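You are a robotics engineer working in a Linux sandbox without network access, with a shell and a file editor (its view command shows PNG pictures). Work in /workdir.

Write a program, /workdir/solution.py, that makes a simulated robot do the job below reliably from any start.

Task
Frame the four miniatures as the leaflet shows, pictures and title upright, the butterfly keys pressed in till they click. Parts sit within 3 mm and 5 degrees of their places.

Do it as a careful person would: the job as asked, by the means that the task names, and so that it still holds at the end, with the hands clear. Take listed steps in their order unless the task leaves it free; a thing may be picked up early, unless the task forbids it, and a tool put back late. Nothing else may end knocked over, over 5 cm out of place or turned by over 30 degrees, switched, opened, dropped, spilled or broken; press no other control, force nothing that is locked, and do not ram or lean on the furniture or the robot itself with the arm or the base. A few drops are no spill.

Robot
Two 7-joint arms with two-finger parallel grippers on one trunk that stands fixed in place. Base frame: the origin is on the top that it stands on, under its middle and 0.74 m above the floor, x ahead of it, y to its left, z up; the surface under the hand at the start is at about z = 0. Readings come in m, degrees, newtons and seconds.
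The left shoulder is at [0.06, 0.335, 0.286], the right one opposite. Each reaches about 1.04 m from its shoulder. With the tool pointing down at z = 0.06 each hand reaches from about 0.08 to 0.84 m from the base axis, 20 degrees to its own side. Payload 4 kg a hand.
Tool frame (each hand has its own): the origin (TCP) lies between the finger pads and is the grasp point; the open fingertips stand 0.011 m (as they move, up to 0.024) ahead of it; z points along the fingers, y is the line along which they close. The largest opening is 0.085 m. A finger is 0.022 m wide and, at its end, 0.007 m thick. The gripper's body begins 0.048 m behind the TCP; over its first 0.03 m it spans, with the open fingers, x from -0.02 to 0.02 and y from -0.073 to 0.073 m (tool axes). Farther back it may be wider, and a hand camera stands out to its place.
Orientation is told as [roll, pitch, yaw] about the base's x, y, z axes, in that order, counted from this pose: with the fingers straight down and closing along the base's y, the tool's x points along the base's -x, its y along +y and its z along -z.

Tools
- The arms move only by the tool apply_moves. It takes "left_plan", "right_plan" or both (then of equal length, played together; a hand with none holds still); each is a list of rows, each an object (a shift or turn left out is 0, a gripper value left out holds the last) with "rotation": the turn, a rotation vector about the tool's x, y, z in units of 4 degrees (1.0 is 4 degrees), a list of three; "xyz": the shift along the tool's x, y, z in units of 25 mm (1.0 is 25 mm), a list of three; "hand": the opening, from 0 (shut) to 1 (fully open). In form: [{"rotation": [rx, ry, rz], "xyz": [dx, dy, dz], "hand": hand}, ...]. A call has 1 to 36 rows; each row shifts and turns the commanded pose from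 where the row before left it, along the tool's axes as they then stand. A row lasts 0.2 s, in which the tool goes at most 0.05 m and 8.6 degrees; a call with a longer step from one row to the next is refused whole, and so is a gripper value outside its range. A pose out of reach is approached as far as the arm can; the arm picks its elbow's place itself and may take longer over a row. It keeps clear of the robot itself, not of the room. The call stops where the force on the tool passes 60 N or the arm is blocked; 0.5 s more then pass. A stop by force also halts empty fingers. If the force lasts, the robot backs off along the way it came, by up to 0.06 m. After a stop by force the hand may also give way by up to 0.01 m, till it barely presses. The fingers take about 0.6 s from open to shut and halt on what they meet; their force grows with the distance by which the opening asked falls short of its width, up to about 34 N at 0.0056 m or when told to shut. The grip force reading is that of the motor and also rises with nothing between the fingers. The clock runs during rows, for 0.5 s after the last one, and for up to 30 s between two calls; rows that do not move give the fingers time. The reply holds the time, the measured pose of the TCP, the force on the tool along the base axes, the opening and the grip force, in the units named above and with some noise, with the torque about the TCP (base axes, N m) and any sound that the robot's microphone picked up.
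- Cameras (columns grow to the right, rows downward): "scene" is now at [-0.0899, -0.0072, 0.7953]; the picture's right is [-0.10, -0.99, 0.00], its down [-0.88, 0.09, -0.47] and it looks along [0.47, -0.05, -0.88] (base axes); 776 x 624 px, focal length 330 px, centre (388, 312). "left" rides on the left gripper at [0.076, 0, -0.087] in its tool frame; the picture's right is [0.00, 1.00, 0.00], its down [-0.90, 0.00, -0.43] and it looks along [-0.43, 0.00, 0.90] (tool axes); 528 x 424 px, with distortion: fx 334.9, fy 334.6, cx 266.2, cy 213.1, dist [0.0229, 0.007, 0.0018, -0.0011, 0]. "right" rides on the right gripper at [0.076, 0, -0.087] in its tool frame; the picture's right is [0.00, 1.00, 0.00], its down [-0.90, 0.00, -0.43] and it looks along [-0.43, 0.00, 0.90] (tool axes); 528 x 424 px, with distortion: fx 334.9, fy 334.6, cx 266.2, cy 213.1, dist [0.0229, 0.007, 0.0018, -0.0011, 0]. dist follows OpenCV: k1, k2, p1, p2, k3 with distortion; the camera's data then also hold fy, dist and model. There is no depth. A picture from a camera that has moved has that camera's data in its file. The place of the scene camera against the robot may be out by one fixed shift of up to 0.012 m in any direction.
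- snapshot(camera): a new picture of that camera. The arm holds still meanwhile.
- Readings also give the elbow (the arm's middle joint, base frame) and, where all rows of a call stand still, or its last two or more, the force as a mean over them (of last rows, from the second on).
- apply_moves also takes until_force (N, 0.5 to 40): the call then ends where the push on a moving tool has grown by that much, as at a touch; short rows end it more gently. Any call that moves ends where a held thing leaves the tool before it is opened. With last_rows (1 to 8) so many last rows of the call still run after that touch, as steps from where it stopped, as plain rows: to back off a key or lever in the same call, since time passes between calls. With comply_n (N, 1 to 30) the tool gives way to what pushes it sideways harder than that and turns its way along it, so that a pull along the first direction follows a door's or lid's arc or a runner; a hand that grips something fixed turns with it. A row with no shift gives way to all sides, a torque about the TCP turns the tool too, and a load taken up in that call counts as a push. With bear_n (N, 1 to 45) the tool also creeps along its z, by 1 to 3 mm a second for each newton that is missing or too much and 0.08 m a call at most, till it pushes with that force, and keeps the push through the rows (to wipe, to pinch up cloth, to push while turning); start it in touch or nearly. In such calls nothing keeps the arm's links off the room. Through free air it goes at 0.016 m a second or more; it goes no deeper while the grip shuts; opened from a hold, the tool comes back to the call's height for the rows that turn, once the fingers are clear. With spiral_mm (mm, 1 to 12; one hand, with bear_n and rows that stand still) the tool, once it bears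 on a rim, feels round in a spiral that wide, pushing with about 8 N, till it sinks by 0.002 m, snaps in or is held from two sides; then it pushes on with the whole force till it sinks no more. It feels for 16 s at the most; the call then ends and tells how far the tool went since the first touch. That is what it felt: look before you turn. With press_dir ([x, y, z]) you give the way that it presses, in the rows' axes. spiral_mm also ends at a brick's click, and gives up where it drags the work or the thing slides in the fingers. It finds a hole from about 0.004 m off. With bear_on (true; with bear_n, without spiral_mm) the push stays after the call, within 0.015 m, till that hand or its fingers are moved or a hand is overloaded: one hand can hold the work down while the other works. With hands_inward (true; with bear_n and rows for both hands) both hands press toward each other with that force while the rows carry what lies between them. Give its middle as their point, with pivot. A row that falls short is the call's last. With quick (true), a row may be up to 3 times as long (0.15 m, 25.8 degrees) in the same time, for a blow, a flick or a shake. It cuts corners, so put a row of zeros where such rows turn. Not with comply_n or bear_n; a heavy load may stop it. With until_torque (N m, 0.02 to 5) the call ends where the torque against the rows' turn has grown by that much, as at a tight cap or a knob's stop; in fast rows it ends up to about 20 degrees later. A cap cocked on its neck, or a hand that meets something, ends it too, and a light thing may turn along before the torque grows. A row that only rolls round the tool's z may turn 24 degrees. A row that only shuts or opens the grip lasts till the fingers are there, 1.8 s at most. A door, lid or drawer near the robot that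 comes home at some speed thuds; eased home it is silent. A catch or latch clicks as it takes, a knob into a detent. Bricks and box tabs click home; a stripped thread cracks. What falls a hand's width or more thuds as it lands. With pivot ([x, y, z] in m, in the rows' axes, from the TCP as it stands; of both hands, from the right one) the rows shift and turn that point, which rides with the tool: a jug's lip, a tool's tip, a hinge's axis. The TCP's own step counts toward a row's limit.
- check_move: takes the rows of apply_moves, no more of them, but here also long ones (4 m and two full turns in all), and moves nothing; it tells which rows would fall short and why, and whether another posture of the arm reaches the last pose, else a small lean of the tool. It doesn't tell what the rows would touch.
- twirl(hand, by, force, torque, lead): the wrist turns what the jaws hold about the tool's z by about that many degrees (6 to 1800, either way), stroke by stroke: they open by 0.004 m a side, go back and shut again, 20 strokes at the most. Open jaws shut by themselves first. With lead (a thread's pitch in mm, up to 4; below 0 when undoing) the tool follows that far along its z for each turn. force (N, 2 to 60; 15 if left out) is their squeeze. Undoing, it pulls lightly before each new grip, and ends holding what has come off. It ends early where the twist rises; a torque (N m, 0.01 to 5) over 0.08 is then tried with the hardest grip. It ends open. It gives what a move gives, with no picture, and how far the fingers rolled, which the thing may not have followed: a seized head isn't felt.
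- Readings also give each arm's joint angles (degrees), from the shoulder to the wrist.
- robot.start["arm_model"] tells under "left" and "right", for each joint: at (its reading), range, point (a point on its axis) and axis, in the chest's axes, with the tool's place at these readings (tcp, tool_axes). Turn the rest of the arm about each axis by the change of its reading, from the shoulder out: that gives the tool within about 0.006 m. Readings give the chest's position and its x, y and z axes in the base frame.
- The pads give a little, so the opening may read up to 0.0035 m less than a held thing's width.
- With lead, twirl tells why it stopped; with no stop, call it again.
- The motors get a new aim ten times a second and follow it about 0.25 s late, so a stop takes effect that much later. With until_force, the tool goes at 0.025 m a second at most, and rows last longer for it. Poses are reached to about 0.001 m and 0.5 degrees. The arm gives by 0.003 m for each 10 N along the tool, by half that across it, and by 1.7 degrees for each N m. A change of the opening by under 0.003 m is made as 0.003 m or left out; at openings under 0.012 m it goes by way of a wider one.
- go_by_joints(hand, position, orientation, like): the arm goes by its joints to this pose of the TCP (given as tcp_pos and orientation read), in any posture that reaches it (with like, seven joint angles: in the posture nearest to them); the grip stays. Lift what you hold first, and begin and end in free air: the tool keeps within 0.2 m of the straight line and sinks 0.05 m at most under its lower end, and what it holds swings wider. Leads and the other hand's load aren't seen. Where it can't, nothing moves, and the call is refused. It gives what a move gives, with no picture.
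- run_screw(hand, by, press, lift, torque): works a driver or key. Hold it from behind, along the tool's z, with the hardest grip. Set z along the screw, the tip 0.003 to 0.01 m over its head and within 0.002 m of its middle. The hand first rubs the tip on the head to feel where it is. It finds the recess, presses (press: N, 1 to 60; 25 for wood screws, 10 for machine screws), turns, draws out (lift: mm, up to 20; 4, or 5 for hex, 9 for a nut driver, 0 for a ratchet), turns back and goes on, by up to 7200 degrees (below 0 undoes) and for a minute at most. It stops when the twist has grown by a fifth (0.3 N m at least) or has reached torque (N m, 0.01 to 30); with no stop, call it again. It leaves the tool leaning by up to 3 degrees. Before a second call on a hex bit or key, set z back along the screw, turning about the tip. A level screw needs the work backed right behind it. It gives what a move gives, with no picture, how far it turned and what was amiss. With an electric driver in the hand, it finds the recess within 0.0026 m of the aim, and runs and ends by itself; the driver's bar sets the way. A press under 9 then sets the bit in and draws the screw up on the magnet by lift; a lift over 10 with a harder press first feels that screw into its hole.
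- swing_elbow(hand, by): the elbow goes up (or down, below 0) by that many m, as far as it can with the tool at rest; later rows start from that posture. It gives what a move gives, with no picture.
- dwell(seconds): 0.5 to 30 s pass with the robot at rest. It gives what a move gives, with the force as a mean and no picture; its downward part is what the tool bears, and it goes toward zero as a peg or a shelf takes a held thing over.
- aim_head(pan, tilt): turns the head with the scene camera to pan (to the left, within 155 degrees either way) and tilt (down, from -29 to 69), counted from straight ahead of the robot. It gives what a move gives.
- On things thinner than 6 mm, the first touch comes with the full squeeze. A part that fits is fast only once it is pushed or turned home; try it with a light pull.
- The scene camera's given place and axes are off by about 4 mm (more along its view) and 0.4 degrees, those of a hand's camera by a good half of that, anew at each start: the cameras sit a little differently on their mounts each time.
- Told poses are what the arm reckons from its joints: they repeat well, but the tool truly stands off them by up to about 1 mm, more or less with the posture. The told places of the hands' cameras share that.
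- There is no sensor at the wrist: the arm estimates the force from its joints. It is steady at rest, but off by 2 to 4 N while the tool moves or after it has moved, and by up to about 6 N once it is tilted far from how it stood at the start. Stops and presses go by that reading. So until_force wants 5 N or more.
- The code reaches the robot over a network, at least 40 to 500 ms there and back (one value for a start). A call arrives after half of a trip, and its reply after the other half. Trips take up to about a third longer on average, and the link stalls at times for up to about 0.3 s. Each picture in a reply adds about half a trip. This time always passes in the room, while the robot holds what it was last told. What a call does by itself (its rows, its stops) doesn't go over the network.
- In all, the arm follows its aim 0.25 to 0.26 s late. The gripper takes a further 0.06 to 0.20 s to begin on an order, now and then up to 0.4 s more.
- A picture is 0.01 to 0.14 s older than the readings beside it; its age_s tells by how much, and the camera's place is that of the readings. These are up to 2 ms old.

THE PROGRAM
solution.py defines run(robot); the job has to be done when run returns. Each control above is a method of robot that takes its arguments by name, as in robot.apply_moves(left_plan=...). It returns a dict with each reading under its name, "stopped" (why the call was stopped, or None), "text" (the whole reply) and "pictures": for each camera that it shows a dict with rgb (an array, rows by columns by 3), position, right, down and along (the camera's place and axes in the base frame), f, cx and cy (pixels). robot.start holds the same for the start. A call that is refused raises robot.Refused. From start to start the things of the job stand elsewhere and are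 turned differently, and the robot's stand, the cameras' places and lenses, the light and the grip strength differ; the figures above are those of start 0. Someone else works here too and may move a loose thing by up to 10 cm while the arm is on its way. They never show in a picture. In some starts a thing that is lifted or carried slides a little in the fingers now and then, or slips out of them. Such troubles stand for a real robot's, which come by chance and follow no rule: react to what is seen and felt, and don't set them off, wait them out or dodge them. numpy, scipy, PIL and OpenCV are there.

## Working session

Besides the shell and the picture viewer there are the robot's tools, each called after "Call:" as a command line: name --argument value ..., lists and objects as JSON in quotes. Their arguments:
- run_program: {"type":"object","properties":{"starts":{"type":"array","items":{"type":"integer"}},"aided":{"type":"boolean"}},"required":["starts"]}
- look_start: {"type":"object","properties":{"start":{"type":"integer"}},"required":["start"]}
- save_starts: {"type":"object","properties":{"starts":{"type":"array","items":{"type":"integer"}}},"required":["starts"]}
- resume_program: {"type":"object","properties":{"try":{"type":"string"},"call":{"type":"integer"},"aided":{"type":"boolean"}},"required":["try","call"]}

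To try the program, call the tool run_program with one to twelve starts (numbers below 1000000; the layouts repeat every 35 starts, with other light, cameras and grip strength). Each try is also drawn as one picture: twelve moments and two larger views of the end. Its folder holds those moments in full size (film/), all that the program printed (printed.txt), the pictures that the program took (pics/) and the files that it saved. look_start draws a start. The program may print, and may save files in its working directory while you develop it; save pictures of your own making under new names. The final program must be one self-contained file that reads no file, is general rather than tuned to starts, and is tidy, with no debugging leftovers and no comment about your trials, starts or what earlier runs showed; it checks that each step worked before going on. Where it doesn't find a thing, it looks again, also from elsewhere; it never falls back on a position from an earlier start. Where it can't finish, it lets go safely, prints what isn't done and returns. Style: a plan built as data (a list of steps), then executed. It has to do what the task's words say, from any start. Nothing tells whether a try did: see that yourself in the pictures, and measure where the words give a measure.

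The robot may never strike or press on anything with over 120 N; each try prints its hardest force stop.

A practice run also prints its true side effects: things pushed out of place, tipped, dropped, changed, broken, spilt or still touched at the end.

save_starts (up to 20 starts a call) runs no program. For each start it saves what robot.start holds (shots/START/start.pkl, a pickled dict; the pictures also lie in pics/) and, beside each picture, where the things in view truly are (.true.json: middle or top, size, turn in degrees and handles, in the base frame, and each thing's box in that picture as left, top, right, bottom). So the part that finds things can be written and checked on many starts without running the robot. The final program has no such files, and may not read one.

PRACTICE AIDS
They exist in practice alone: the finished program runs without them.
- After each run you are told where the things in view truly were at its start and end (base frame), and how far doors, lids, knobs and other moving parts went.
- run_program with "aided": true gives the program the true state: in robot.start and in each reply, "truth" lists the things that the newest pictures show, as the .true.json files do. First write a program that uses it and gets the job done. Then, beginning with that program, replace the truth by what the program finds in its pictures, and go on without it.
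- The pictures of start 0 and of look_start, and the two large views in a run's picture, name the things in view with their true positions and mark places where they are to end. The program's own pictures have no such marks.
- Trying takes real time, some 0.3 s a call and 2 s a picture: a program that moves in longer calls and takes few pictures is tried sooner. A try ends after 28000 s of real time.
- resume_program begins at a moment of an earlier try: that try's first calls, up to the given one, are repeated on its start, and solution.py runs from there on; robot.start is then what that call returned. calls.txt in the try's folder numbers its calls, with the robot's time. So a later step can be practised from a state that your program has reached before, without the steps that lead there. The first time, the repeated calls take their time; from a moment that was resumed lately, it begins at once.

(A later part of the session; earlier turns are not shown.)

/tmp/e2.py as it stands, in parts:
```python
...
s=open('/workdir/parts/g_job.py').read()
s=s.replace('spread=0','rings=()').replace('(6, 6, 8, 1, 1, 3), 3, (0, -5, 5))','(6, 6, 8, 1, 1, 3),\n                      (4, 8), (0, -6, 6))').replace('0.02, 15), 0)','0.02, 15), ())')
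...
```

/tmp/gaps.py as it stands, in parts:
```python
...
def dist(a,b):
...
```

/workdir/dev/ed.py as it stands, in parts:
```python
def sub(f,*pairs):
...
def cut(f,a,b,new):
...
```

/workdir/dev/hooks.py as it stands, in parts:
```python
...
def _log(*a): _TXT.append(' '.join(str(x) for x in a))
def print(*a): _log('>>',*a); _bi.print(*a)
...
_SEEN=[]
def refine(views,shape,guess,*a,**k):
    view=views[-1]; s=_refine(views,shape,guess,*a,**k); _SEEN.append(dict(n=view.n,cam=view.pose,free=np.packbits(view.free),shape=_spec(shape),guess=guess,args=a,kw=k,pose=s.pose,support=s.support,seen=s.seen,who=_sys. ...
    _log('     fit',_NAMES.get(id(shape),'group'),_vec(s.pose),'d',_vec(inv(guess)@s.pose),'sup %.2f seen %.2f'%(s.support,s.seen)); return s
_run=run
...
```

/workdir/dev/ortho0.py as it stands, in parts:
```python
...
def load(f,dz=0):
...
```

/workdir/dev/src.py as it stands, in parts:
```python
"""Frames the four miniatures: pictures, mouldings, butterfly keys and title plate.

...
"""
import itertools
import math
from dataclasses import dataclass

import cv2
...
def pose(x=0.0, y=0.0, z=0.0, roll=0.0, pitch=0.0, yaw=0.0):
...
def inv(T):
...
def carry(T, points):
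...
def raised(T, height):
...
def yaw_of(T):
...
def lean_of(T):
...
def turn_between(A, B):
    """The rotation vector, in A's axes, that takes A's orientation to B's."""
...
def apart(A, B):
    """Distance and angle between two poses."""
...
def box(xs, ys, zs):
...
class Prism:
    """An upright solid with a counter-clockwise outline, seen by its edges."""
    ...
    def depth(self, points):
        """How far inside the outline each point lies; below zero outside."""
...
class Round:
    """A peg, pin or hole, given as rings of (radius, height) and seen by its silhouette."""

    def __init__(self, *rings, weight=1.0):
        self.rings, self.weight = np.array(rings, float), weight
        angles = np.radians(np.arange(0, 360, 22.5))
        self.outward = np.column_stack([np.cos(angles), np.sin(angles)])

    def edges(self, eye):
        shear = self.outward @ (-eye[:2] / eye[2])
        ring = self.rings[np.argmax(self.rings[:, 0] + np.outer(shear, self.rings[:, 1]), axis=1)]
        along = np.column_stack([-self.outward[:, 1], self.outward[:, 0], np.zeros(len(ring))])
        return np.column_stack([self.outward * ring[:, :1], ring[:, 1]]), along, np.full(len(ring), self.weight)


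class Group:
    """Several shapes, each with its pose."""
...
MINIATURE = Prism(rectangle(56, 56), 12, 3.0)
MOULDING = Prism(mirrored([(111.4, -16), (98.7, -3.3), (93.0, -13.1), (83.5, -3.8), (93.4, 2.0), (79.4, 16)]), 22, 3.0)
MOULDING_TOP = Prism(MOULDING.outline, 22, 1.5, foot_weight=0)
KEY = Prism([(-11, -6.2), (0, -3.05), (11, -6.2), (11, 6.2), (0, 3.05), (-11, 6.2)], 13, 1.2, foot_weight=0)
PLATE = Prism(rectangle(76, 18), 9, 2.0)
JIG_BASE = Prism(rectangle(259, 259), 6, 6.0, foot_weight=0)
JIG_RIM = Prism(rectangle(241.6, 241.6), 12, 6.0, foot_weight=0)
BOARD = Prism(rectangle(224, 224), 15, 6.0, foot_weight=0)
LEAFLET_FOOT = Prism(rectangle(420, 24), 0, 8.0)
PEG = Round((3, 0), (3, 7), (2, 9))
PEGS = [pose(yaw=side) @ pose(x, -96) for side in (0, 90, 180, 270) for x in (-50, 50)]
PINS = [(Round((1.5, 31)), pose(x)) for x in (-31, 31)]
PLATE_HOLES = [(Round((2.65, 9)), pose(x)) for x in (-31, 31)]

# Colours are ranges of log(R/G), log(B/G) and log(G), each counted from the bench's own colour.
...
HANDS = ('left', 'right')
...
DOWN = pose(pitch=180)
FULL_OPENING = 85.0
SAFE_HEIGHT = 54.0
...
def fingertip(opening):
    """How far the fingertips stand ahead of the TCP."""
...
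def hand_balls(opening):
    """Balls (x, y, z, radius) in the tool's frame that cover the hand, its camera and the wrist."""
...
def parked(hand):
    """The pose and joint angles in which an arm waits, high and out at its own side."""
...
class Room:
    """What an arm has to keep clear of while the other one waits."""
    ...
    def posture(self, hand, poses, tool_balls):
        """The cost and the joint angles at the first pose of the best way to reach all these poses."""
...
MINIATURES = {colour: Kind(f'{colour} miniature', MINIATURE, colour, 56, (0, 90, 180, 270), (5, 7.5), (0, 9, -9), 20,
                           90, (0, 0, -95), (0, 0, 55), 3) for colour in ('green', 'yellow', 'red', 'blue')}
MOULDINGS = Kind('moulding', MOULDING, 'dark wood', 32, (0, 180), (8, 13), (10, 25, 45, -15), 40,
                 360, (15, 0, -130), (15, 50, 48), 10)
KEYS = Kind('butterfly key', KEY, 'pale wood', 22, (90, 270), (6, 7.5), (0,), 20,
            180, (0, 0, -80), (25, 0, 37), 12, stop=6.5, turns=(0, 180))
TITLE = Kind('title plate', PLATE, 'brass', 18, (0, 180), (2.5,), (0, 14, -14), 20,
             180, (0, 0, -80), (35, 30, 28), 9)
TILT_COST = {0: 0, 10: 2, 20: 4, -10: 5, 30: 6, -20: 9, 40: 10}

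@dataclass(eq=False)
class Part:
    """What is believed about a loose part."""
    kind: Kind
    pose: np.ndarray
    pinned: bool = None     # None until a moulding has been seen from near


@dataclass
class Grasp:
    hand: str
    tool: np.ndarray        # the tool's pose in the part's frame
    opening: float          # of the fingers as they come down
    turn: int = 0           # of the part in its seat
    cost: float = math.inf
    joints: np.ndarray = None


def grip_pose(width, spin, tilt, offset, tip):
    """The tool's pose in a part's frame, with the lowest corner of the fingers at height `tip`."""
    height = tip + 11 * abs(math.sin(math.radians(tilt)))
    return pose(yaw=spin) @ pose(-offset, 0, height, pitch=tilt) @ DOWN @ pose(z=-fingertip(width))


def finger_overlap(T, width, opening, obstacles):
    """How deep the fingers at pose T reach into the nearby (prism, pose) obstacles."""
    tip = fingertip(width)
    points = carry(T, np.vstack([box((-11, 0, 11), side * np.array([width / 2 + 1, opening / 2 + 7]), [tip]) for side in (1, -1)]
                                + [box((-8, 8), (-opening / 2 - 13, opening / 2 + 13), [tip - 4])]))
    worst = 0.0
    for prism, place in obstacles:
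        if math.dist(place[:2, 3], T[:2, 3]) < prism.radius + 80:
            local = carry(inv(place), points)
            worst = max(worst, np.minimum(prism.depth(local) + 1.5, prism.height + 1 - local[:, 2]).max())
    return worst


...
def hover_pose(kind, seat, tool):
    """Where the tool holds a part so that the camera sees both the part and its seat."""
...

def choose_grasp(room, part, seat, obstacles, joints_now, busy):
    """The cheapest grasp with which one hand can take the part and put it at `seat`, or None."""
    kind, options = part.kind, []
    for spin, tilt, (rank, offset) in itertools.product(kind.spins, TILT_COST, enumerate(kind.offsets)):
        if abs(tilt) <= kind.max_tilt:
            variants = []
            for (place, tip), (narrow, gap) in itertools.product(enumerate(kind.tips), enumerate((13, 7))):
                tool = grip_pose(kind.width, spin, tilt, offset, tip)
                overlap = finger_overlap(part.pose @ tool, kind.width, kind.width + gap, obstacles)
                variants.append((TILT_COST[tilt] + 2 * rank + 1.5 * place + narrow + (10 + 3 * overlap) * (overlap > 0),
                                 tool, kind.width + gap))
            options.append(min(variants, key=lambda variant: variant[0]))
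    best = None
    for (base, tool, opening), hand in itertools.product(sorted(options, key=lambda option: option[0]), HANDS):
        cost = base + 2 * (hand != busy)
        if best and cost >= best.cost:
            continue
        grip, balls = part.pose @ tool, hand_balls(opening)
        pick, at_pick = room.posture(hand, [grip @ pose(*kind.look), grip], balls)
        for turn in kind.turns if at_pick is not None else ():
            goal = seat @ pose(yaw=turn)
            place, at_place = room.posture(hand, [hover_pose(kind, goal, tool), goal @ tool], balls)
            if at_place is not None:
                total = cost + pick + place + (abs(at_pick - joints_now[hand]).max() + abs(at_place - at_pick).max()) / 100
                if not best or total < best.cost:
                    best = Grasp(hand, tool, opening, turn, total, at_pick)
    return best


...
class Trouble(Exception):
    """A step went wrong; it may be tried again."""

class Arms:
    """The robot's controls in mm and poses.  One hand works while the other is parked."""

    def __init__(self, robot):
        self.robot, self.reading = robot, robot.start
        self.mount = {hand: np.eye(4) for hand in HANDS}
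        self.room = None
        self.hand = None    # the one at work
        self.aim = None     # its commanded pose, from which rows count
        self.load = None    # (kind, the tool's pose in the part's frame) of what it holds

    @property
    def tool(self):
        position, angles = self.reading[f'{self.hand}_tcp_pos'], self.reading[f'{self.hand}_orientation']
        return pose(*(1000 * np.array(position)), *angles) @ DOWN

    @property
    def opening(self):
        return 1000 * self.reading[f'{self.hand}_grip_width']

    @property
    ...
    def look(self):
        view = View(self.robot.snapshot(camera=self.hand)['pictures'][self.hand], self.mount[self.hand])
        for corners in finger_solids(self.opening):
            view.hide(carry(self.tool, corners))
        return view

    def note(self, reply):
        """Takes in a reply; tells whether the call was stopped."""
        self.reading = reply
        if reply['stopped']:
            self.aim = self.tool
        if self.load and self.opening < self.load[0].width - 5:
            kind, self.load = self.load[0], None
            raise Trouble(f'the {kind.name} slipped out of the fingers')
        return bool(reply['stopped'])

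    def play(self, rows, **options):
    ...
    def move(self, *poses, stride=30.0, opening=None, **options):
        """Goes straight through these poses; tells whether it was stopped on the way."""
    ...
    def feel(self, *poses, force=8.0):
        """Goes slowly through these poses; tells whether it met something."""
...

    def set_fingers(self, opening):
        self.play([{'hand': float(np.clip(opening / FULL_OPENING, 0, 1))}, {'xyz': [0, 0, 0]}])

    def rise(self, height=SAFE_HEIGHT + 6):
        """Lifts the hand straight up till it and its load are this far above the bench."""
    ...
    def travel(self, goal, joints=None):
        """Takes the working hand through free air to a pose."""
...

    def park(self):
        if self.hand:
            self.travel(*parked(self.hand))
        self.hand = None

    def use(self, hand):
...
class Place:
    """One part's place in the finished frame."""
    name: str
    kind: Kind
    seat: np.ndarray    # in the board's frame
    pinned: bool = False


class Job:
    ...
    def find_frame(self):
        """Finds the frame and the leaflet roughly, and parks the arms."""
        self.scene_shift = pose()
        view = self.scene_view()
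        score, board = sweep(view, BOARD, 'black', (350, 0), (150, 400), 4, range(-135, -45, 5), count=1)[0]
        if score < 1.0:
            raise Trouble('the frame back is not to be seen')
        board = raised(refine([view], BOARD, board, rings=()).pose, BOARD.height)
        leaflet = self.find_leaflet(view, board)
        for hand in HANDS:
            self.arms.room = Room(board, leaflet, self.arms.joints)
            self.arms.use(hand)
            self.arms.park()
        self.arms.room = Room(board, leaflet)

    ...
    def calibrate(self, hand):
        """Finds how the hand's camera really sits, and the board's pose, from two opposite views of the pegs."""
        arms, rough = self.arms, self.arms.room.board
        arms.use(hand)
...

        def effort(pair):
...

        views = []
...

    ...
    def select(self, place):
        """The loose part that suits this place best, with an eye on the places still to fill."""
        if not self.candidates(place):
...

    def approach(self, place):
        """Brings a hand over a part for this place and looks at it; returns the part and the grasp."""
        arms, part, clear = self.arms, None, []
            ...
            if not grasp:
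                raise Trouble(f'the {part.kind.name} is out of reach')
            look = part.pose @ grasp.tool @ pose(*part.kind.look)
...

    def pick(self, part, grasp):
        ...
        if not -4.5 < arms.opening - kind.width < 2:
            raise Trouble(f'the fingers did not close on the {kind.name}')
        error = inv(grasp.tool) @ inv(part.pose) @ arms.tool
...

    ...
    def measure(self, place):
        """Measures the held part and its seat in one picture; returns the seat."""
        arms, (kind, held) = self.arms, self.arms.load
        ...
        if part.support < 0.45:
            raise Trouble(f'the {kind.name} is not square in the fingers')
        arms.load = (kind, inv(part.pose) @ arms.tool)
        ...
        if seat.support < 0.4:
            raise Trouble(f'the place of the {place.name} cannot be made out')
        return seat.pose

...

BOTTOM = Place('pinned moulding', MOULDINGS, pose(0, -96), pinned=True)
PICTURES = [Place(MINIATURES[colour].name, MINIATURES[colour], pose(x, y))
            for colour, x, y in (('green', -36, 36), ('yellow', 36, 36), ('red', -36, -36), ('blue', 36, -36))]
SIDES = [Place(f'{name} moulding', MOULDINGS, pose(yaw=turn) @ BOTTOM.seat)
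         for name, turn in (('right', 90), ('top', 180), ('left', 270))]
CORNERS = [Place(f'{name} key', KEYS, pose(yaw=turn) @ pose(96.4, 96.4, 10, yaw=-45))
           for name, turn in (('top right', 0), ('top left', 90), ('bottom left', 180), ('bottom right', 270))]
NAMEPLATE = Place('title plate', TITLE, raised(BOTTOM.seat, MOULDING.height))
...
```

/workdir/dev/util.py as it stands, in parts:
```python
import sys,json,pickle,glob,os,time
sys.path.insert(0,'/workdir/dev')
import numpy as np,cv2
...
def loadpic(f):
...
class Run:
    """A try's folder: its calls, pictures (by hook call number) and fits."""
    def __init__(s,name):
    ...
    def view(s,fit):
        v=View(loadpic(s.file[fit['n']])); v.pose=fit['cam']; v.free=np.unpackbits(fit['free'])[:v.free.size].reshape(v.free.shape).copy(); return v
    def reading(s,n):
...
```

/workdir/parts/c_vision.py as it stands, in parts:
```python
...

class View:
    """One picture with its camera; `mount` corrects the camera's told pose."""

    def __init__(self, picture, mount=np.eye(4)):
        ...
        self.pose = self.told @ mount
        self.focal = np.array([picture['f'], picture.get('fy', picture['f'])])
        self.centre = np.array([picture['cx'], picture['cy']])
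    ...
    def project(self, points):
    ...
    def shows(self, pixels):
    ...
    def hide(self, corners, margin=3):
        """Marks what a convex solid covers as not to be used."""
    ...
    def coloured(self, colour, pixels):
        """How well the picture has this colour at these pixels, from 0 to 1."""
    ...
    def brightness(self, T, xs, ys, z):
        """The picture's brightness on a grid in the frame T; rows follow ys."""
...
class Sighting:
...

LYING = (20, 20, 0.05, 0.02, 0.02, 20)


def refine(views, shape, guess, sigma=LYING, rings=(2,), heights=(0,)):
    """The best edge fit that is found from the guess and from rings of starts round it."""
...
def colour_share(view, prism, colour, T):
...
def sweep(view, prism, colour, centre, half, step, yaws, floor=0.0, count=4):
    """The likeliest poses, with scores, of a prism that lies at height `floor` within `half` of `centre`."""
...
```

```bash
cd /workdir && cp -r parts /tmp/parts_v1 && cat > /tmp/e3.py <<'EOF'
import sys; sys.path.insert(0,'/workdir/dev')
from ed import *
sub('parts/b_shapes.py',
"PLATE = Prism(","RECESS = Prism([(-11.5, -6.7), (0, -3.5), (11.5, -6.7), (11.5, 6.7), (0, 3.5), (-11.5, 6.7)], 9.5, 1.0, foot_weight=0)\nPLATE = Prism(",
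"PLATE_HOLES = [(Round((2.65, 9)), pose(x)) for x in (-31, 31)]\n","",
"def __init__(self, *rings, weight=1.0):\n        self.rings, self.weight = np.array(rings, float), weight","def __init__(self, *rings):\n        self.rings = np.array(rings, float)",
"np.full(len(ring), self.weight)","np.ones(len(ring))","A peg, pin or hole,","A peg or pin,")
cut('parts/c_vision.py','class View:','        self.focal','''def told_pose(picture):
    T = pose(*(1000 * np.array(picture['position'])))
    T[:3, :3] = Rotation.from_matrix(np.array([picture['right'], picture['down'], picture['along']]).T).as_matrix()
    return T


class View:
    """One picture and the pose of the camera that took it."""

    def __init__(self, picture, camera):
        self.pose = camera
''')
sub('parts/c_vision.py',"LYING = (20, 20, 0.05, 0.02, 0.02, 20)\n","# How far a fit may stray from its guess: shifts along, then turns about, x, y and z.\nLYING = (20, 20, 0.05, 0.02, 0.02, 20)\nASKEW = (20, 20, 15, 15, 15, 20)\n")
sub('parts/e_kinds.py',"(25, 0, 37), 12, stop=6.5,","(25, 0, 30), 9.5, stop=4,")
cut('parts/e_kinds.py','@dataclass(eq=False)\nclass Part','def grip_pose','''@dataclass(eq=False)
class Part:
    """What is believed about a loose part."""
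    kind: Kind
    pose: np.ndarray
    pinned: bool = None     # None until a moulding has been seen from near
    lost: bool = False      # it lies somewhere near this pose, perhaps aslant

    @property
    def askew(self):
        return self.pose[2, 3] > 1 or lean_of(self.pose) > 1


@dataclass
class Grasp:
    hand: str
    tool: np.ndarray        # the tool's pose in the part's frame
    opening: float          # of the fingers as they come down
    turn: int               # of the part in its seat
    cost: float
    joints: np.ndarray      # at the look before the grip
    stopover: np.ndarray = None     # where the part is laid down, if it cannot go straight to its seat


''')
sub('parts/e_kinds.py',"    worst = 0.0\n","    worst = max(0.0, 1 - points[:, 2].min())\n","reach into the nearby (prism, pose) obstacles","reach into the bench or the (prism, pose) obstacles",
"def choose_grasp(room, part, seat, obstacles, joints_now, busy):\n    \"\"\"The cheapest grasp with which one hand can take the part and put it at `seat`, or None.\"\"\"\n    kind, options = part.kind, []\n",
"def grips(part, obstacles, failed):\n    \"\"\"The ways to grip a part as (cost, tool pose in its frame, opening), cheapest first.\"\"\"\n    kind, options = part.kind, []\n",
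"""                variants.append((TILT_COST[tilt] + 2 * rank + 1.5 * place + narrow + (10 + 3 * overlap) * (overlap > 0),
                                 tool, kind.width + gap))
""","""                repeats = sum(np.less(apart(part.pose @ tool, T), (6, 8)).all() for T in failed)
                variants.append((TILT_COST[tilt] + 2 * rank + 1.5 * place + narrow + 8 * repeats
                                 + (10 + 3 * overlap) * (overlap > 0), tool, kind.width + gap))
""",
"""    best = None
    for (base, tool, opening), hand in itertools.product(sorted(options, key=lambda option: option[0]), HANDS):
""","""    return sorted(options, key=lambda option: option[0])


def choose_grasp(room, part, options, seat, joints_now, busy):
    \"\"\"The cheapest of these grips with which one hand can take the part and put it at `seat`, or None.\"\"\"
    kind, best = part.kind, None
    for (base, tool, opening), hand in itertools.product(options, HANDS):
""")
cut('parts/f_motion.py','class Arms:','    @property\n    def opening','''def tool_in(reading, hand):
    return pose(*(1000 * np.array(reading[f'{hand}_tcp_pos'])), *reading[f'{hand}_orientation']) @ DOWN


class Arms:
    """The robot's controls in mm and poses.  One hand works while the other is parked."""

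    def __init__(self, robot):
        self.robot, self.reading = robot, robot.start
        self.camera = {hand: inv(tool_in(robot.start, hand)) @ told_pose(robot.start['pictures'][hand]) for hand in HANDS}
        self.room = None
        self.hand = None    # the one at work
        self.aim = None     # its commanded pose, from which rows count
        self.load = None    # (kind, the tool's pose in the part's frame) of what it holds
        self.fallen = None  # the part that last slipped out of the fingers
        self.heard = ''

    @property
    def tool(self):
        return tool_in(self.reading, self.hand)

''')
sub('parts/f_motion.py',"self.mount[self.hand])","self.tool @ self.camera[self.hand])",
"""        if self.load and self.opening < self.load[0].width - 5:
            kind, self.load = self.load[0], None
""","""        self.heard += str(reply.get('heard', ''))
        if self.load and (self.opening < self.load[0].width - 4 or 'left the tool' in str(reply['stopped'])):
            (kind, held), self.load, self.aim = self.load, None, self.tool
            T = self.tool @ inv(held)
            self.fallen = Part(kind, pose(*T[:2, 3], yaw=yaw_of(T)), lost=True)
""",
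"""    def set_fingers(self, opening):""","""    def bear(self, force, **options):
        \"\"\"Presses straight down with this force.\"\"\"
        self.play([{'xyz': [0, 0, 0]}] * 3, bear_n=force, press_dir=(-self.tool[2, :3]).tolist(), **options)
        self.aim = self.tool

    def set_fingers(self, opening):""",
"""    def park(self):""","""    def easiest(self, options, balls):
        \"\"\"Of several (hand, poses, cost), the hand, poses and first joint angles that take the least effort.\"\"\"
        best = (math.inf, None)
        for hand, poses, cost in options:
            cost += 3 * (hand != self.hand)
            effort, joints = self.room.posture(hand, poses, balls) if cost < best[0] else (0, None)
            if joints is not None:
                cost += effort + abs(joints - self.joints[hand]).max() / 60
                best = min(best, (cost, (hand, poses, joints)), key=lambda choice: choice[0])
        if best[1] is None:
            raise Trouble('neither hand can get there')
        return best[1]

    def survey_from(self, point, height):
        \"\"\"Two pictures of a point's surroundings, taken side by side by the hand that gets there best.\"\"\"
        aims = [(tilt, pose(*point, yaw=yaw) @ pose(pitch=tilt) @ pose(z=height) @ DOWN)
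                for tilt in (10, 25, -10, 40) for yaw in range(0, 360, 45)]
        hand, (first, second), joints = self.easiest([(hand, [T @ pose(y=-25), T @ pose(y=25)], abs(tilt - 10) / 8)
                                                      for tilt, T in aims for hand in HANDS], hand_balls(FULL_OPENING))
        self.use(hand)
        self.open_wide()
        self.travel(first, joints)
        views = [self.look()]
        self.move(second)
        return views + [self.look()]

    def open_wide(self):
        if self.opening < FULL_OPENING - 5:
            self.rise()
            self.set_fingers(FULL_OPENING)

    def park(self):""")
EOF
python3 /tmp/e3.py && cat > parts/g_telling.py <<'EOF'
# ---------------------------------------------------------------- making things out

def upright(view, kind, T):
    """The pose turned so that its y points to the top of the picture or title."""
    def sky(T):
        across, band = np.arange(-24, 25, 2.0), np.arange(12, 25, 2.0)
        return view.brightness(T, across, band, MINIATURE.height).mean() - view.brightness(T, across, -band, MINIATURE.height).mean()

    def word_gap(T):
        return view.brightness(T, np.arange(-7.6, -6, 0.4), np.arange(-2, 2.1, 0.5), PLATE.height).mean()

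    if kind.shape is MINIATURE:
        return max((T @ pose(yaw=turn) for turn in (0, 90, 180, 270)), key=sky)
    return max((T, T @ pose(yaw=180)), key=word_gap) if kind is TITLE else T


def has_pins(view, T):
    tints = [view.coloured('gold', view.project(carry(T @ place, box((-1, 0, 1), (-1, 0, 1), (27, 31))))) for _, place in PINS]
    return bool(np.mean(tints) > 0.25)


def likely_poses(view, kind, centre, half, floor, count):
    step, turn = max(1.0, kind.shape.radius / 50), min(10, round(300 / kind.shape.radius))
    return sweep(view, kind.shape, kind.colour, centre, (half, half), step, range(0, kind.period, turn), floor, count)


def distinct(kind, sightings):
    """The sightings, best first, without those that overlap a better one."""
    kept = []
    for sighting in sorted(sightings, key=lambda s: -s.support):
        face = carry(sighting.pose, kind.shape.face[::5])
        if all((kind.shape.depth(carry(inv(better.pose), face)) > 0).mean() < 0.15 for better in kept):
            kept.append(sighting)
    return kept


def spot(view, kind, centre, half):
    """The parts of this kind that a near picture shows lying flat on the bench round `centre`."""
    fits = [refine([view], kind.shape, T) for score, T in likely_poses(view, kind, centre, half, 0, 3) if score > 0.45]
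    return distinct(kind, [s for s in fits if s.support > 0.58 and colour_share(view, kind.shape, kind.colour, s.pose) > 0.4])


def spot_askew(views, kind, centre, half):
    """The parts of this kind that two near pictures show round `centre`, however they lie."""
    fits = []
    for floor in (0, 12, 25, 37):
        for score, T in likely_poses(views[0], kind, centre, half, floor, 3):
            if score > 0.35:
                fits.append(refine(views, kind.shape, refine(views[:1], kind.shape, T, ASKEW).pose, ASKEW))
    return distinct(kind, [s for s in fits if s.support > 0.55 and colour_share(views[0], kind.shape, kind.colour, s.pose) > 0.4])


def solve_camera(views, tools, rough):
    """A hand camera's true pose on its tool and the board's pose, from pictures of the pegs."""
    centres, pixels = np.array([carry(T, (0, 0, 5)) for T in PEGS]), []
    for view in views:
        guess = sweep(view, BOARD, 'black', rough[:2, 3], (40, 40), 2, yaw_of(rough) + np.arange(-4, 5, 2), count=1)[0][1]
        pegs = refine([view], Group((PEG, T) for T in PEGS), raised(guess, BOARD.height), (6, 6, 8, 1, 1, 3), (4, 8), (0, -6, 6))
        if pegs.support < 0.6:
            raise Trouble('the pegs are not to be seen')
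        pixels.append(view.project(carry(pegs.pose, centres)))

    def misses(x):
        board = rough @ pose(x[6], x[7], yaw=x[8])
        return np.concatenate([(view.pixels(carry(inv(view.pose @ pose(*x[:6])) @ board, centres)) - at)[view.shows(at)].ravel() / 0.25
                               for view, at in zip(views, pixels)] + [x / (4, 4, 5, 0.4, 0.4, 0.4, 30, 30, 5)])

    x = least_squares(misses, np.zeros(9)).x
    return inv(tools[0]) @ views[0].pose @ pose(*x[:6]), rough @ pose(x[6], x[7], yaw=x[8])


def held_pose(view, kind, expected, tool):
    """A held part's pose.  The jaws fix it across; along them it may have slid or swung."""
    jaws = pose(yaw=90 * round(yaw_of(inv(expected) @ tool @ DOWN) / 90))
    shape = Group([(kind.shape, inv(jaws))])
    across, twist = (0.1, 0.03) if kind is KEYS else (2, 1.0)
    firm = refine([view], shape, expected @ jaws, (2, across, 0.1, 0.1, 0.1, twist), (1.5,))
    if firm.support < 0.7:
        swung = [refine([view], shape, expected @ jaws @ pose(pitch=pitch), (6, across, 5, 0.3, 10, twist), (3,), (0, -3, -6))
                 for pitch in (0, -6, 6)]
        firm = max([firm] + [s for s in swung if s.support > firm.support + 0.15], key=lambda s: s.support)
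    return Sighting(firm.pose @ inv(jaws), firm.support, firm.seen)


EOF
cat > parts/h_job.py <<'EOF'
# ---------------------------------------------------------------- the job

@dataclass(eq=False)
class Place:
    """One part's place in the finished frame."""
    name: str
    kind: Kind
    seat: np.ndarray    # in the board's frame
    pinned: bool = False


class Job:
    def __init__(self, robot):
        self.robot, self.arms = robot, Arms(robot)
        self.board = {}             # its pose as each hand's camera measures it
        self.scene_shift = pose()   # corrects the scene camera's told place
        self.loose = []             # the parts that lie about
        self.filled = []            # the places that have their part
        self.clicked = []
        self.failed = []            # tool poses at which a grip went wrong
        self.clue = None            # where a part was last expected in vain

    # ---- the bench

    def scene_view(self):
        picture = self.robot.snapshot(camera='scene')['pictures']['scene']
        return View(picture, self.scene_shift @ told_pose(picture))

    @staticmethod
    def find_leaflet(view, board):
        return sweep(view, LEAFLET_FOOT, 'paper', board[:2, 3] + (240, 0), (90, 150), 3, range(-110, -69, 2), count=1)[0][1]

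    def find_frame(self):
        """Finds the frame and the leaflet roughly, and parks the arms."""
        arms, view = self.arms, self.scene_view()
        score, board = sweep(view, BOARD, 'black', (350, 0), (150, 400), 4, range(-135, -45, 5), count=1)[0]
        board = raised(refine([view], BOARD, board, rings=()).pose, BOARD.height)
        leaflet = self.find_leaflet(view, board)
        for hand in HANDS:
            arms.room = Room(board, leaflet, arms.joints)
            arms.use(hand)
            arms.park()
        arms.room = Room(board, leaflet)
        if score < 1.0:
            raise Trouble('the frame back does not show well')

    def calibrate(self, hand):
        """Finds how the hand's camera really sits, and the board's pose, from two opposite views of the pegs."""
        arms, rough = self.arms, self.arms.room.board
        arms.use(hand)
        pairs = [[rough @ pose(yaw=yaw + turn) @ pose(-25, 0, 175, pitch=tilt) @ DOWN for turn in (0, 180)]
                 for tilt in (0, 10) for yaw in (0, 90, 180, 270)]

        def effort(pair):
            (first, a), (second, b) = (arms.room.posture(hand, [T], arms.balls) for T in pair)
            if a is None or b is None:
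                return math.inf
            return (first + second + (abs(a - arms.joints[hand]).max() + abs(a - b).max()) / 100
                    + 20 * sum(np.allclose(T, F) for T in pair for F in self.failed))

        views, tools = [], []
        for T in min(pairs, key=effort):
            self.failed.append(T)
            arms.travel(T)
            views.append(arms.look())
            tools.append(arms.tool)
        arms.camera[hand], self.board[hand] = solve_camera(views, tools, rough)
        self.failed.clear()
        if len(self.board) == 1:
            self.scene_shift = pose(*(self.board[hand][:2, 3] - rough[:2, 3]))
            arms.room = Room(self.board[hand], self.scene_shift @ arms.room.leaflet)

    def survey(self):
        """Adds the loose parts that the scene camera sees with both arms out of the way."""
        self.arms.park()
        view, board = self.scene_view(), self.arms.room.board
        leaflet = self.find_leaflet(view, board)
        self.arms.room = Room(board, leaflet)
        view.hide(carry(raised(board, -BOARD.height), JIG_BASE.corners), 1)
        view.hide(carry(leaflet, [(x, y, z) for x in (-210, 210) for y, z in ((-12, 0), (130, 265))]), 1)
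        for kind, step, turn, least in ([(MOULDINGS, 3, 4, 0.68)] + [(kind, 3, 10, 0.82) for kind in MINIATURES.values()]
                                        + [(TITLE, 2, 8, 0.7), (KEYS, 2, 30, 0.9)]):
            count = sum(place.kind is kind and place not in self.filled for place in PLACES)
            for score, T in sweep(view, kind.shape, kind.colour, (370, board[1, 3]), (340, 500), step,
                                  range(0, kind.period, turn), count=count) if count else ():
                if score > least:
                    view.hide(carry(T, kind.shape.corners), 1)
                    if not any(part.kind is kind and math.dist(part.pose[:2, 3], T[:2, 3]) < 15 for part in self.loose):
                        self.loose.append(Part(kind, refine([view], kind.shape, T, (4, 4, 0.05, 0.02, 0.02, 15), ()).pose))

    def remember(self, view, kind, sighting):
        """Puts a part that a hand's camera has seen on the list, in place of older notes of it."""
        self.loose = [part for part in self.loose
                      if part.kind is not kind or math.dist(part.pose[:2, 3], sighting.pose[:2, 3]) > 20]
        part = Part(kind, sighting.pose)
        if sighting.seen > 0.75:
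            part.pose, part.pinned = upright(view, kind, part.pose), kind is MOULDINGS and has_pins(view, part.pose)
        self.loose.append(part)
        return part

    def inspect(self, kind, centre):
        """Renews the list of loose parts from a hand's picture; returns those of this kind that show well."""
        view, jig = self.arms.look(), raised(self.arms.room.board, -BOARD.height)
        for part in self.loose:
            if math.dist(part.pose[:2, 3], centre) < part.kind.shape.radius + 80 and not part.askew:
                sighting = refine([view], part.kind.shape, part.pose, rings=(3,))
                if sighting.support > 0.6 and sighting.seen > 0.4:
                    part.pose = sighting.pose
        found = [s for s in spot(view, kind, centre, 125) if JIG_BASE.depth([carry(inv(jig), s.pose[:3, 3])])[0] < 0]
        parts = [self.remember(view, kind, sighting) for sighting in found]
        return [part for part, sighting in zip(parts, found) if sighting.seen > 0.75]

    def scan(self, kind, centre):
        """Looks round a point for parts of this kind in any pose, also on the frame."""
        views = self.arms.survey_from((*centre, 10), 110 + kind.shape.radius / 2)
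        seats = [(self.board[self.arms.hand] @ place.seat)[:3, 3] for place in self.filled if place.kind is kind]
        for sighting in spot_askew(views, kind, centre, 100):
            T = sighting.pose
            if all(math.dist(T[:3, 3], seat) > 10 for seat in seats):
                if T[2, 3] < 2.5 and lean_of(T) < 150 / kind.shape.radius:
                    sighting.pose = pose(*T[:2, 3], yaw=yaw_of(T))
                self.remember(views[0], kind, sighting)

    def searches(self, kind):
        """Looks ever wider for a missing part, and yields after each look."""
        self.survey()
        yield True
        middle = self.arms.room.board[1, 3]
        points = [(x, middle + y) for x in (140, 320, 500) for y in (0, 180, -180, 360, -360, 520, -520)]
        if self.clue is not None:
            points = [self.clue] + sorted(points, key=lambda point: math.dist(point, self.clue))
        for point in points:
            with contextlib.suppress(Trouble):
                self.scan(kind, point)
            yield True

    def obstacles(self, but=None):
        board = self.arms.room.board
        jig = raised(board, -BOARD.height)
        return ([(JIG_BASE, jig), (JIG_RIM, jig), (BOARD, jig)]
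                + [(place.kind.shape, board @ place.seat) for place in self.filled]
                + [(part.kind.shape, part.pose) for part in self.loose if part is not but])

    def free_spots(self, kind, near, but=None):
        """Poses, nearest first, in which a part can lie on the bench with room for the fingers."""
        middle, obstacles = self.arms.room.board[1, 3], self.obstacles(but)
        outline = kind.shape.points[::max(1, len(kind.shape.points) // 24)]
        points = sorted(((x, middle + y) for x in range(170, 520, 45) for y in range(-400, 401, 40)),
                        key=lambda point: math.dist(point, near))
        for point, yaw in itertools.product(points, (0, 90, 180, 270)):
            T = pose(*point, yaw=yaw)
            rim = carry(T, outline)
            if (rim[:, 0].min() > 150 and rim[:, 0].max() < 530 and abs(rim[:, 1] - middle).max() < 440
                    and all(math.dist(point, P[:2, 3]) > prism.radius + kind.shape.radius + 30
                            or prism.depth(carry(inv(P), rim)).max() < -30 for prism, P in obstacles)):
                yield T

    # ---- taking a part

    def grasp_for(self, part, seat, but=None):
        options = grips(part, self.obstacles(but or part), self.failed)
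        return choose_grasp(self.arms.room, part, options, seat, self.arms.joints, self.arms.hand)

    def plan_grasp(self, part, place):
        """A grasp that takes the part to its seat, or else to a stopover from which one does."""
        seat = self.arms.room.board @ place.seat
        grasp = None if part.askew else self.grasp_for(part, seat)
        for spot_pose in () if grasp else itertools.islice(self.free_spots(part.kind, part.pose[:2, 3], part), 80):
            first = self.grasp_for(part, spot_pose)
            if first and self.grasp_for(Part(part.kind, spot_pose), seat, part):
                return replace(first, stopover=spot_pose @ pose(yaw=first.turn))
        if not grasp:
            self.loose.remove(part)
            raise Trouble(f'the {part.kind.name} is out of reach')
        return grasp

    def candidates(self, place):
        return [part for part in self.loose if part.kind is place.kind and part.pinned in (None, place.pinned)]

    def select(self, place):
        """The loose part that suits this place best, with an eye on the places still to fill."""
        parts = self.candidates(place)
        parts = [part for part in parts if part.askew] or [part for part in parts if part.pinned] or parts
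        if len(parts) == 1:
            return parts[0]
        places = [place] + [p for p in PLACES if p is not place and p not in self.filled
                            and (p.kind, p.pinned) == (place.kind, place.pinned)]
        grasps = [[self.grasp_for(part, self.arms.room.board @ p.seat) for part in parts] for p in places[:len(parts)]]
        return parts[linear_sum_assignment([[grasp.cost if grasp else 60 for grasp in row] for row in grasps])[1][0]]

    def approach(self, place):
        """Brings a hand over a part for this place and looks at it; returns the part and the grasp."""
        arms, kind, searches = self.arms, place.kind, self.searches(place.kind)
        for part in [part for part in self.loose if part.lost]:
            self.loose = [other_part for other_part in self.loose if other_part is not part]
            self.clue = part.pose[:2, 3]
            self.scan(part.kind, self.clue)
        part, clear = None, []
        for _ in range(30):
            while not self.candidates(place):
                if not next(searches, False):
                    raise Trouble(f'no {kind.name} is to be found')
            part = part or self.select(place)
            grasp = self.plan_grasp(part, place)
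            look = part.pose @ grasp.tool @ pose(*kind.look)
            if (part in clear and grasp.hand == arms.hand and np.less(apart(arms.tool, look), (30, 25)).all()
                    and abs(grasp.joints - arms.joints[arms.hand]).max() < 60):
                return part, grasp
            arms.use(grasp.hand)
            arms.open_wide()
            arms.travel(look, grasp.joints)
            if part.askew:
                return part, grasp
            self.loose.remove(part)
            expected, clear = part.pose[:2, 3], self.inspect(kind, part.pose[:2, 3])
            near = [p for p in self.candidates(place) if math.dist(p.pose[:2, 3], expected) < 130]
            part = min(near, key=lambda p: math.dist(p.pose[:2, 3], expected), default=None)
            if not clear:
                self.clue = expected
        raise Trouble(f'no {kind.name} could be made out from near')

    def pick(self, part, grasp):
        """Takes a last look at the part from just above it, grips it and lifts it."""
        arms, kind = self.arms, part.kind

        def over(height):
            return part.pose @ pose(z=height) @ grasp.tool

        arms.move(over(kind.shape.height + 14), opening=grasp.opening)
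        sighting = refine([arms.look()], kind.shape, part.pose, (3, 3, 0.3, 1, 1, 3) if part.askew else LYING)
        if sighting.support < 0.45 or not np.less(apart(sighting.pose, part.pose), (4, 8)).all():
            part.lost = part.askew
            raise Trouble(f'the {kind.name} is no longer where it was')
        part.pose, part.lost = sighting.pose, True
        self.failed.append(over(0))
        arms.feel(over(kind.shape.height + 4), over(0))
        if math.dist(arms.tool[:3, 3], over(0)[:3, 3]) > 2:
            raise Trouble(f'the fingers met something beside the {kind.name}')
        arms.set_fingers(0)
        if not -3.5 < arms.opening - kind.width < 2:
            arms.set_fingers(grasp.opening)
            raise Trouble(f'the fingers did not close on the {kind.name}')
        self.failed.pop()
        self.loose.remove(part)
        error = inv(over(0)) @ arms.tool
        arms.load = (kind, grasp.tool @ pose(error[0, 3], 0, error[2, 3], pitch=turn_between(pose(), error)[1]))
        arms.heard, self.clue = '', None
        arms.rise()

    def let_go(self):
        arms = self.arms
        kind, arms.load = arms.load[0], None
        arms.set_fingers(kind.width + 5)
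        arms.move(raised(arms.aim, 12), raised(arms.aim, 35), stride=12)

    def lay_down(self, spots):
        """Lays the held part on the bench, in the first of these poses that the hand can reach."""
        arms, (kind, held) = self.arms, self.arms.load
        for T in spots:
            above = raised(T @ held, SAFE_HEIGHT + 6)
            joints = arms.room.posture(arms.hand, [above, T @ held], arms.balls)[1]
            if joints is not None:
                arms.travel(above, joints)
                arms.move(raised(T @ held, 30))
                arms.feel(raised(T @ held, -8), force=6)
                self.loose.append(Part(kind, T, lost=abs(arms.tool[2, 3] - (T @ held)[2, 3]) > 5))
                return self.let_go()
        raise Trouble(f'there is no room to lay the {kind.name} down')

    # ---- putting it in

    def landmarks(self, place):
        """What is measured to find a place, as a shape in the frame of its seat."""
        if place.kind is KEYS:
            return RECESS
        if place.kind is TITLE:
            marks = [(MOULDING_TOP, BOTTOM.seat)] + [(pin, BOTTOM.seat @ T) for pin, T in PINS]
        else:
            sides = [p.seat for p in self.filled if p.kind is MOULDINGS]
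            marks = [(PEG, T) for T in PEGS if all(math.dist(T[:2, 3], side[:2, 3]) > 55 for side in sides)]
        return Group((shape, inv(place.seat) @ T) for shape, T in marks)

    def measure(self, place):
        """Measures the held part and its seat in one picture; returns the seat."""
        arms, (kind, held) = self.arms, self.arms.load
        view = arms.look()
        part = held_pose(view, kind, arms.tool @ inv(held), arms.tool)
        if part.support < 0.45 or apart(part.pose, arms.tool @ inv(held))[1] > 12:
            raise Trouble(f'the {kind.name} is not square in the fingers')
        arms.load = (kind, inv(part.pose) @ arms.tool)
        view.hide(carry(part.pose, kind.shape.corners))
        sigma = (3, 3, 0.05, 0.02, 0.02, 0.1) if kind is KEYS else (3, 3, 0.3, 0.1, 0.1, 1)
        seat = refine([view], self.landmarks(place), self.board[arms.hand] @ place.seat, sigma, (2, 4))
        if seat.support < 0.4:
            raise Trouble(f'the place of the {place.name} cannot be made out')
        return seat.pose

    def insert(self, seat):
        """Lowers the held part into its seat, feeling round if it catches; tells whether it went in."""
        arms, (kind, held) = self.arms, self.arms.load

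        def standing():
            return carry(inv(seat) @ arms.tool @ inv(held), (0, 0, 0))[2] - kind.stop

        aside = pose(y=-2.5) if kind is MOULDINGS else pose()
        arms.move(raised(seat @ aside @ held, min(kind.hover[2], kind.entry + 20)))
        arms.feel(raised(seat @ aside @ held, kind.entry + 4), raised(seat @ held, kind.entry + 3),
                  raised(seat @ held, kind.stop or -6))
        if 1.7 < standing() < kind.entry + 3:
            arms.bear(15, spiral_mm=4)
        if kind is TITLE and standing() < 3.5:
            arms.feel(raised(arms.aim, -10), force=15)
        return standing() < 3.5

    def sits(self, view, place, seat, slack):
        """Whether the picture shows the place's part lying at `seat`."""
        kind = place.kind
        found = refine([view], kind.shape, seat, (3, 3, 0.3, 0.2, 0.2, 3))
        distance, angle = apart(found.pose, seat)
        return (found.support > 0.55 and found.seen > 0.3 and distance < slack and angle < 4.5
                and colour_share(view, kind.shape, kind.colour, found.pose) > 0.3)

    def fit(self, place):
        """Takes a part to its place in the frame and sees that it sits there."""
        arms, kind = self.arms, place.kind
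        for _ in range(4):
            part, grasp = self.approach(place)
            self.pick(part, grasp)
            if grasp.stopover is None:
                break
            self.lay_down([grasp.stopover])
        else:
            raise Trouble(f'the {kind.name} cannot be gripped so that it reaches its place')
        turn = pose(yaw=grasp.turn)
        seat = self.board[arms.hand] @ place.seat @ turn
        hover = hover_pose(kind, seat, grasp.tool)
        joints = arms.room.posture(arms.hand, [hover, seat @ grasp.tool], hand_balls(grasp.opening))[1]
        for _ in range(2):
            arms.travel(hover, joints)
            seat = self.measure(place) @ turn
            if self.insert(seat):
                break
        else:
            raise Trouble(f'the {kind.name} does not go in')
        self.let_go()
        self.loose.append(Part(kind, seat, lost=True))
        arms.move(seat @ grasp.tool @ pose(*kind.look), opening=FULL_OPENING)
        view = arms.look()
        if not self.sits(view, place, raised(seat, kind is KEYS), 2.6):
            raise Trouble(f'the {kind.name} does not sit in its place')
        self.loose.pop()
        self.filled.append(place)

    def press(self, place):
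        """Presses a key in with the shut fingers, harder and harder, till it clicks."""
        arms = self.arms
        if 'snap' not in arms.heard:
            tops = {hand: self.board[hand] @ raised(place.seat, KEY.height + fingertip(0)) for hand in HANDS}
            pushes = [(hand, tops[hand] @ pose(yaw=spin) @ DOWN) for hand in HANDS for spin in (90, 270, 0, 180)]
            hand, (above, T), joints = arms.easiest([(hand, [raised(T, 22), T], 0) for hand, T in pushes], hand_balls(0))
            arms.use(hand)
            arms.set_fingers(0)
            arms.travel(above, joints)
            for force in (22, 38):
                if 'snap' not in arms.heard:
                    arms.feel(raised(T, -32), force=force)
            if 'snap' not in arms.heard:
                arms.bear(45)
            arms.move(above)
        if 'snap' not in arms.heard:
            raise Trouble('the key does not click')

    def review(self):
        """Looks over the finished frame."""
        arms = self.arms
        views = arms.survey_from(arms.room.board[:3, 3] + (0, 0, 15), 190)
        frame = Group((MOULDING_TOP, place.seat) for place in PLACES if place.kind is MOULDINGS)
        board = refine(views, frame, self.board[arms.hand], (3, 3, 1, 0.2, 0.2, 1)).pose
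        amiss = [place.name for place in PLACES if not any(self.sits(view, place, board @ place.seat, 3) for view in views)]
        if amiss:
            raise Trouble('not seen in place: ' + ', '.join(amiss))

    # ---- carrying out the plan

    def free_hand(self):
        """Gets the working hand empty and into free air after something went wrong."""
        arms = self.arms
        if arms.fallen:
            self.loose.append(arms.fallen)
            arms.fallen = None
        if arms.load:
            self.lay_down(self.free_spots(arms.load[0], arms.tool[:2, 3]))
        if arms.hand:
            arms.rise()

    def attempt(self, step):
        """Carries out a step, trying again after trouble; tells whether it got done."""
        for _ in range(step.tries):
            try:
                self.free_hand()
                step.action(self, *step.arguments)
                return True
            except (Trouble, self.robot.Refused) as trouble:
                print(f'{step.title}: {trouble}')
        return False

    def stand_clear(self):
        self.free_hand()
        self.arms.park()


@dataclass(frozen=True)
class Step:
    title: str
    action: object
    arguments: tuple = ()
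    tries: int = 3


BOTTOM = Place('pinned moulding', MOULDINGS, pose(0, -96), pinned=True)
PICTURES = [Place(MINIATURES[colour].name, MINIATURES[colour], pose(x, y))
            for colour, x, y in (('green', -36, 36), ('yellow', 36, 36), ('red', -36, -36), ('blue', 36, -36))]
SIDES = [Place(f'{name} moulding', MOULDINGS, pose(yaw=turn) @ BOTTOM.seat)
         for name, turn in (('right', 90), ('top', 180), ('left', 270))]
CORNERS = [Place(f'{name} key', KEYS, pose(yaw=turn) @ pose(96.2, 96.2, 12.5, yaw=-45))
           for name, turn in (('top right', 0), ('top left', 90), ('bottom left', 180), ('bottom right', 270))]
NAMEPLATE = Place('title plate', TITLE, raised(BOTTOM.seat, MOULDING.height))
PLACES = PICTURES + [BOTTOM] + SIDES + CORNERS + [NAMEPLATE]


def fitting(place):
    return Step(f'fit the {place.name}', Job.fit, (place,), tries=8)


PLAN = [
    Step('find the frame', Job.find_frame),
    *(Step(f'set up the {hand} camera', Job.calibrate, (hand,)) for hand in HANDS),
    Step('find the parts', Job.survey),
    *(fitting(place) for place in PICTURES + [BOTTOM] + SIDES),
    *(step for place in CORNERS for step in (fitting(place), Step(f'press the {place.name}', Job.press, (place,)))),
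    fitting(NAMEPLATE),
    Step('look over the frame', Job.review, tries=2),
]


def run(robot):
    job = Job(robot)
    left = list(itertools.dropwhile(job.attempt, PLAN))
    job.attempt(Step('stand clear', Job.stand_clear))
    print('Not done: ' + '; '.join(step.title for step in left) if left else 'The miniatures are framed.')
EOF
rm parts/g_job.py; python3 - <<'EOF'
import sys; sys.path.insert(0,'/workdir/dev')
from ed import *
sub('parts/a_geometry.py','import itertools\n','import contextlib\nimport itertools\n','import dataclass\n','import dataclass, replace\n')
sub('dev/hooks.py',"who=_sys._getframe(1).f_code.co_name))","who=_sys._getframe(1).f_code.co_name,ns=[v.n for v in views],cams=[v.pose for v in views]))",
"_log('     fit',","_log('     fit',_SEEN[-1]['who'],")
sub('dev/util.py',"v=View(loadpic(s.file[fit['n']])); v.pose=fit['cam'];","v=View(loadpic(s.file[fit['n']]),fit['cam']);")
EOF
python3 dev/build.py dev && python3 -m pyflakes dev/src.py 2>&1 | head
```

```text
1444 lines
python3.13: No module named pyflakes
```

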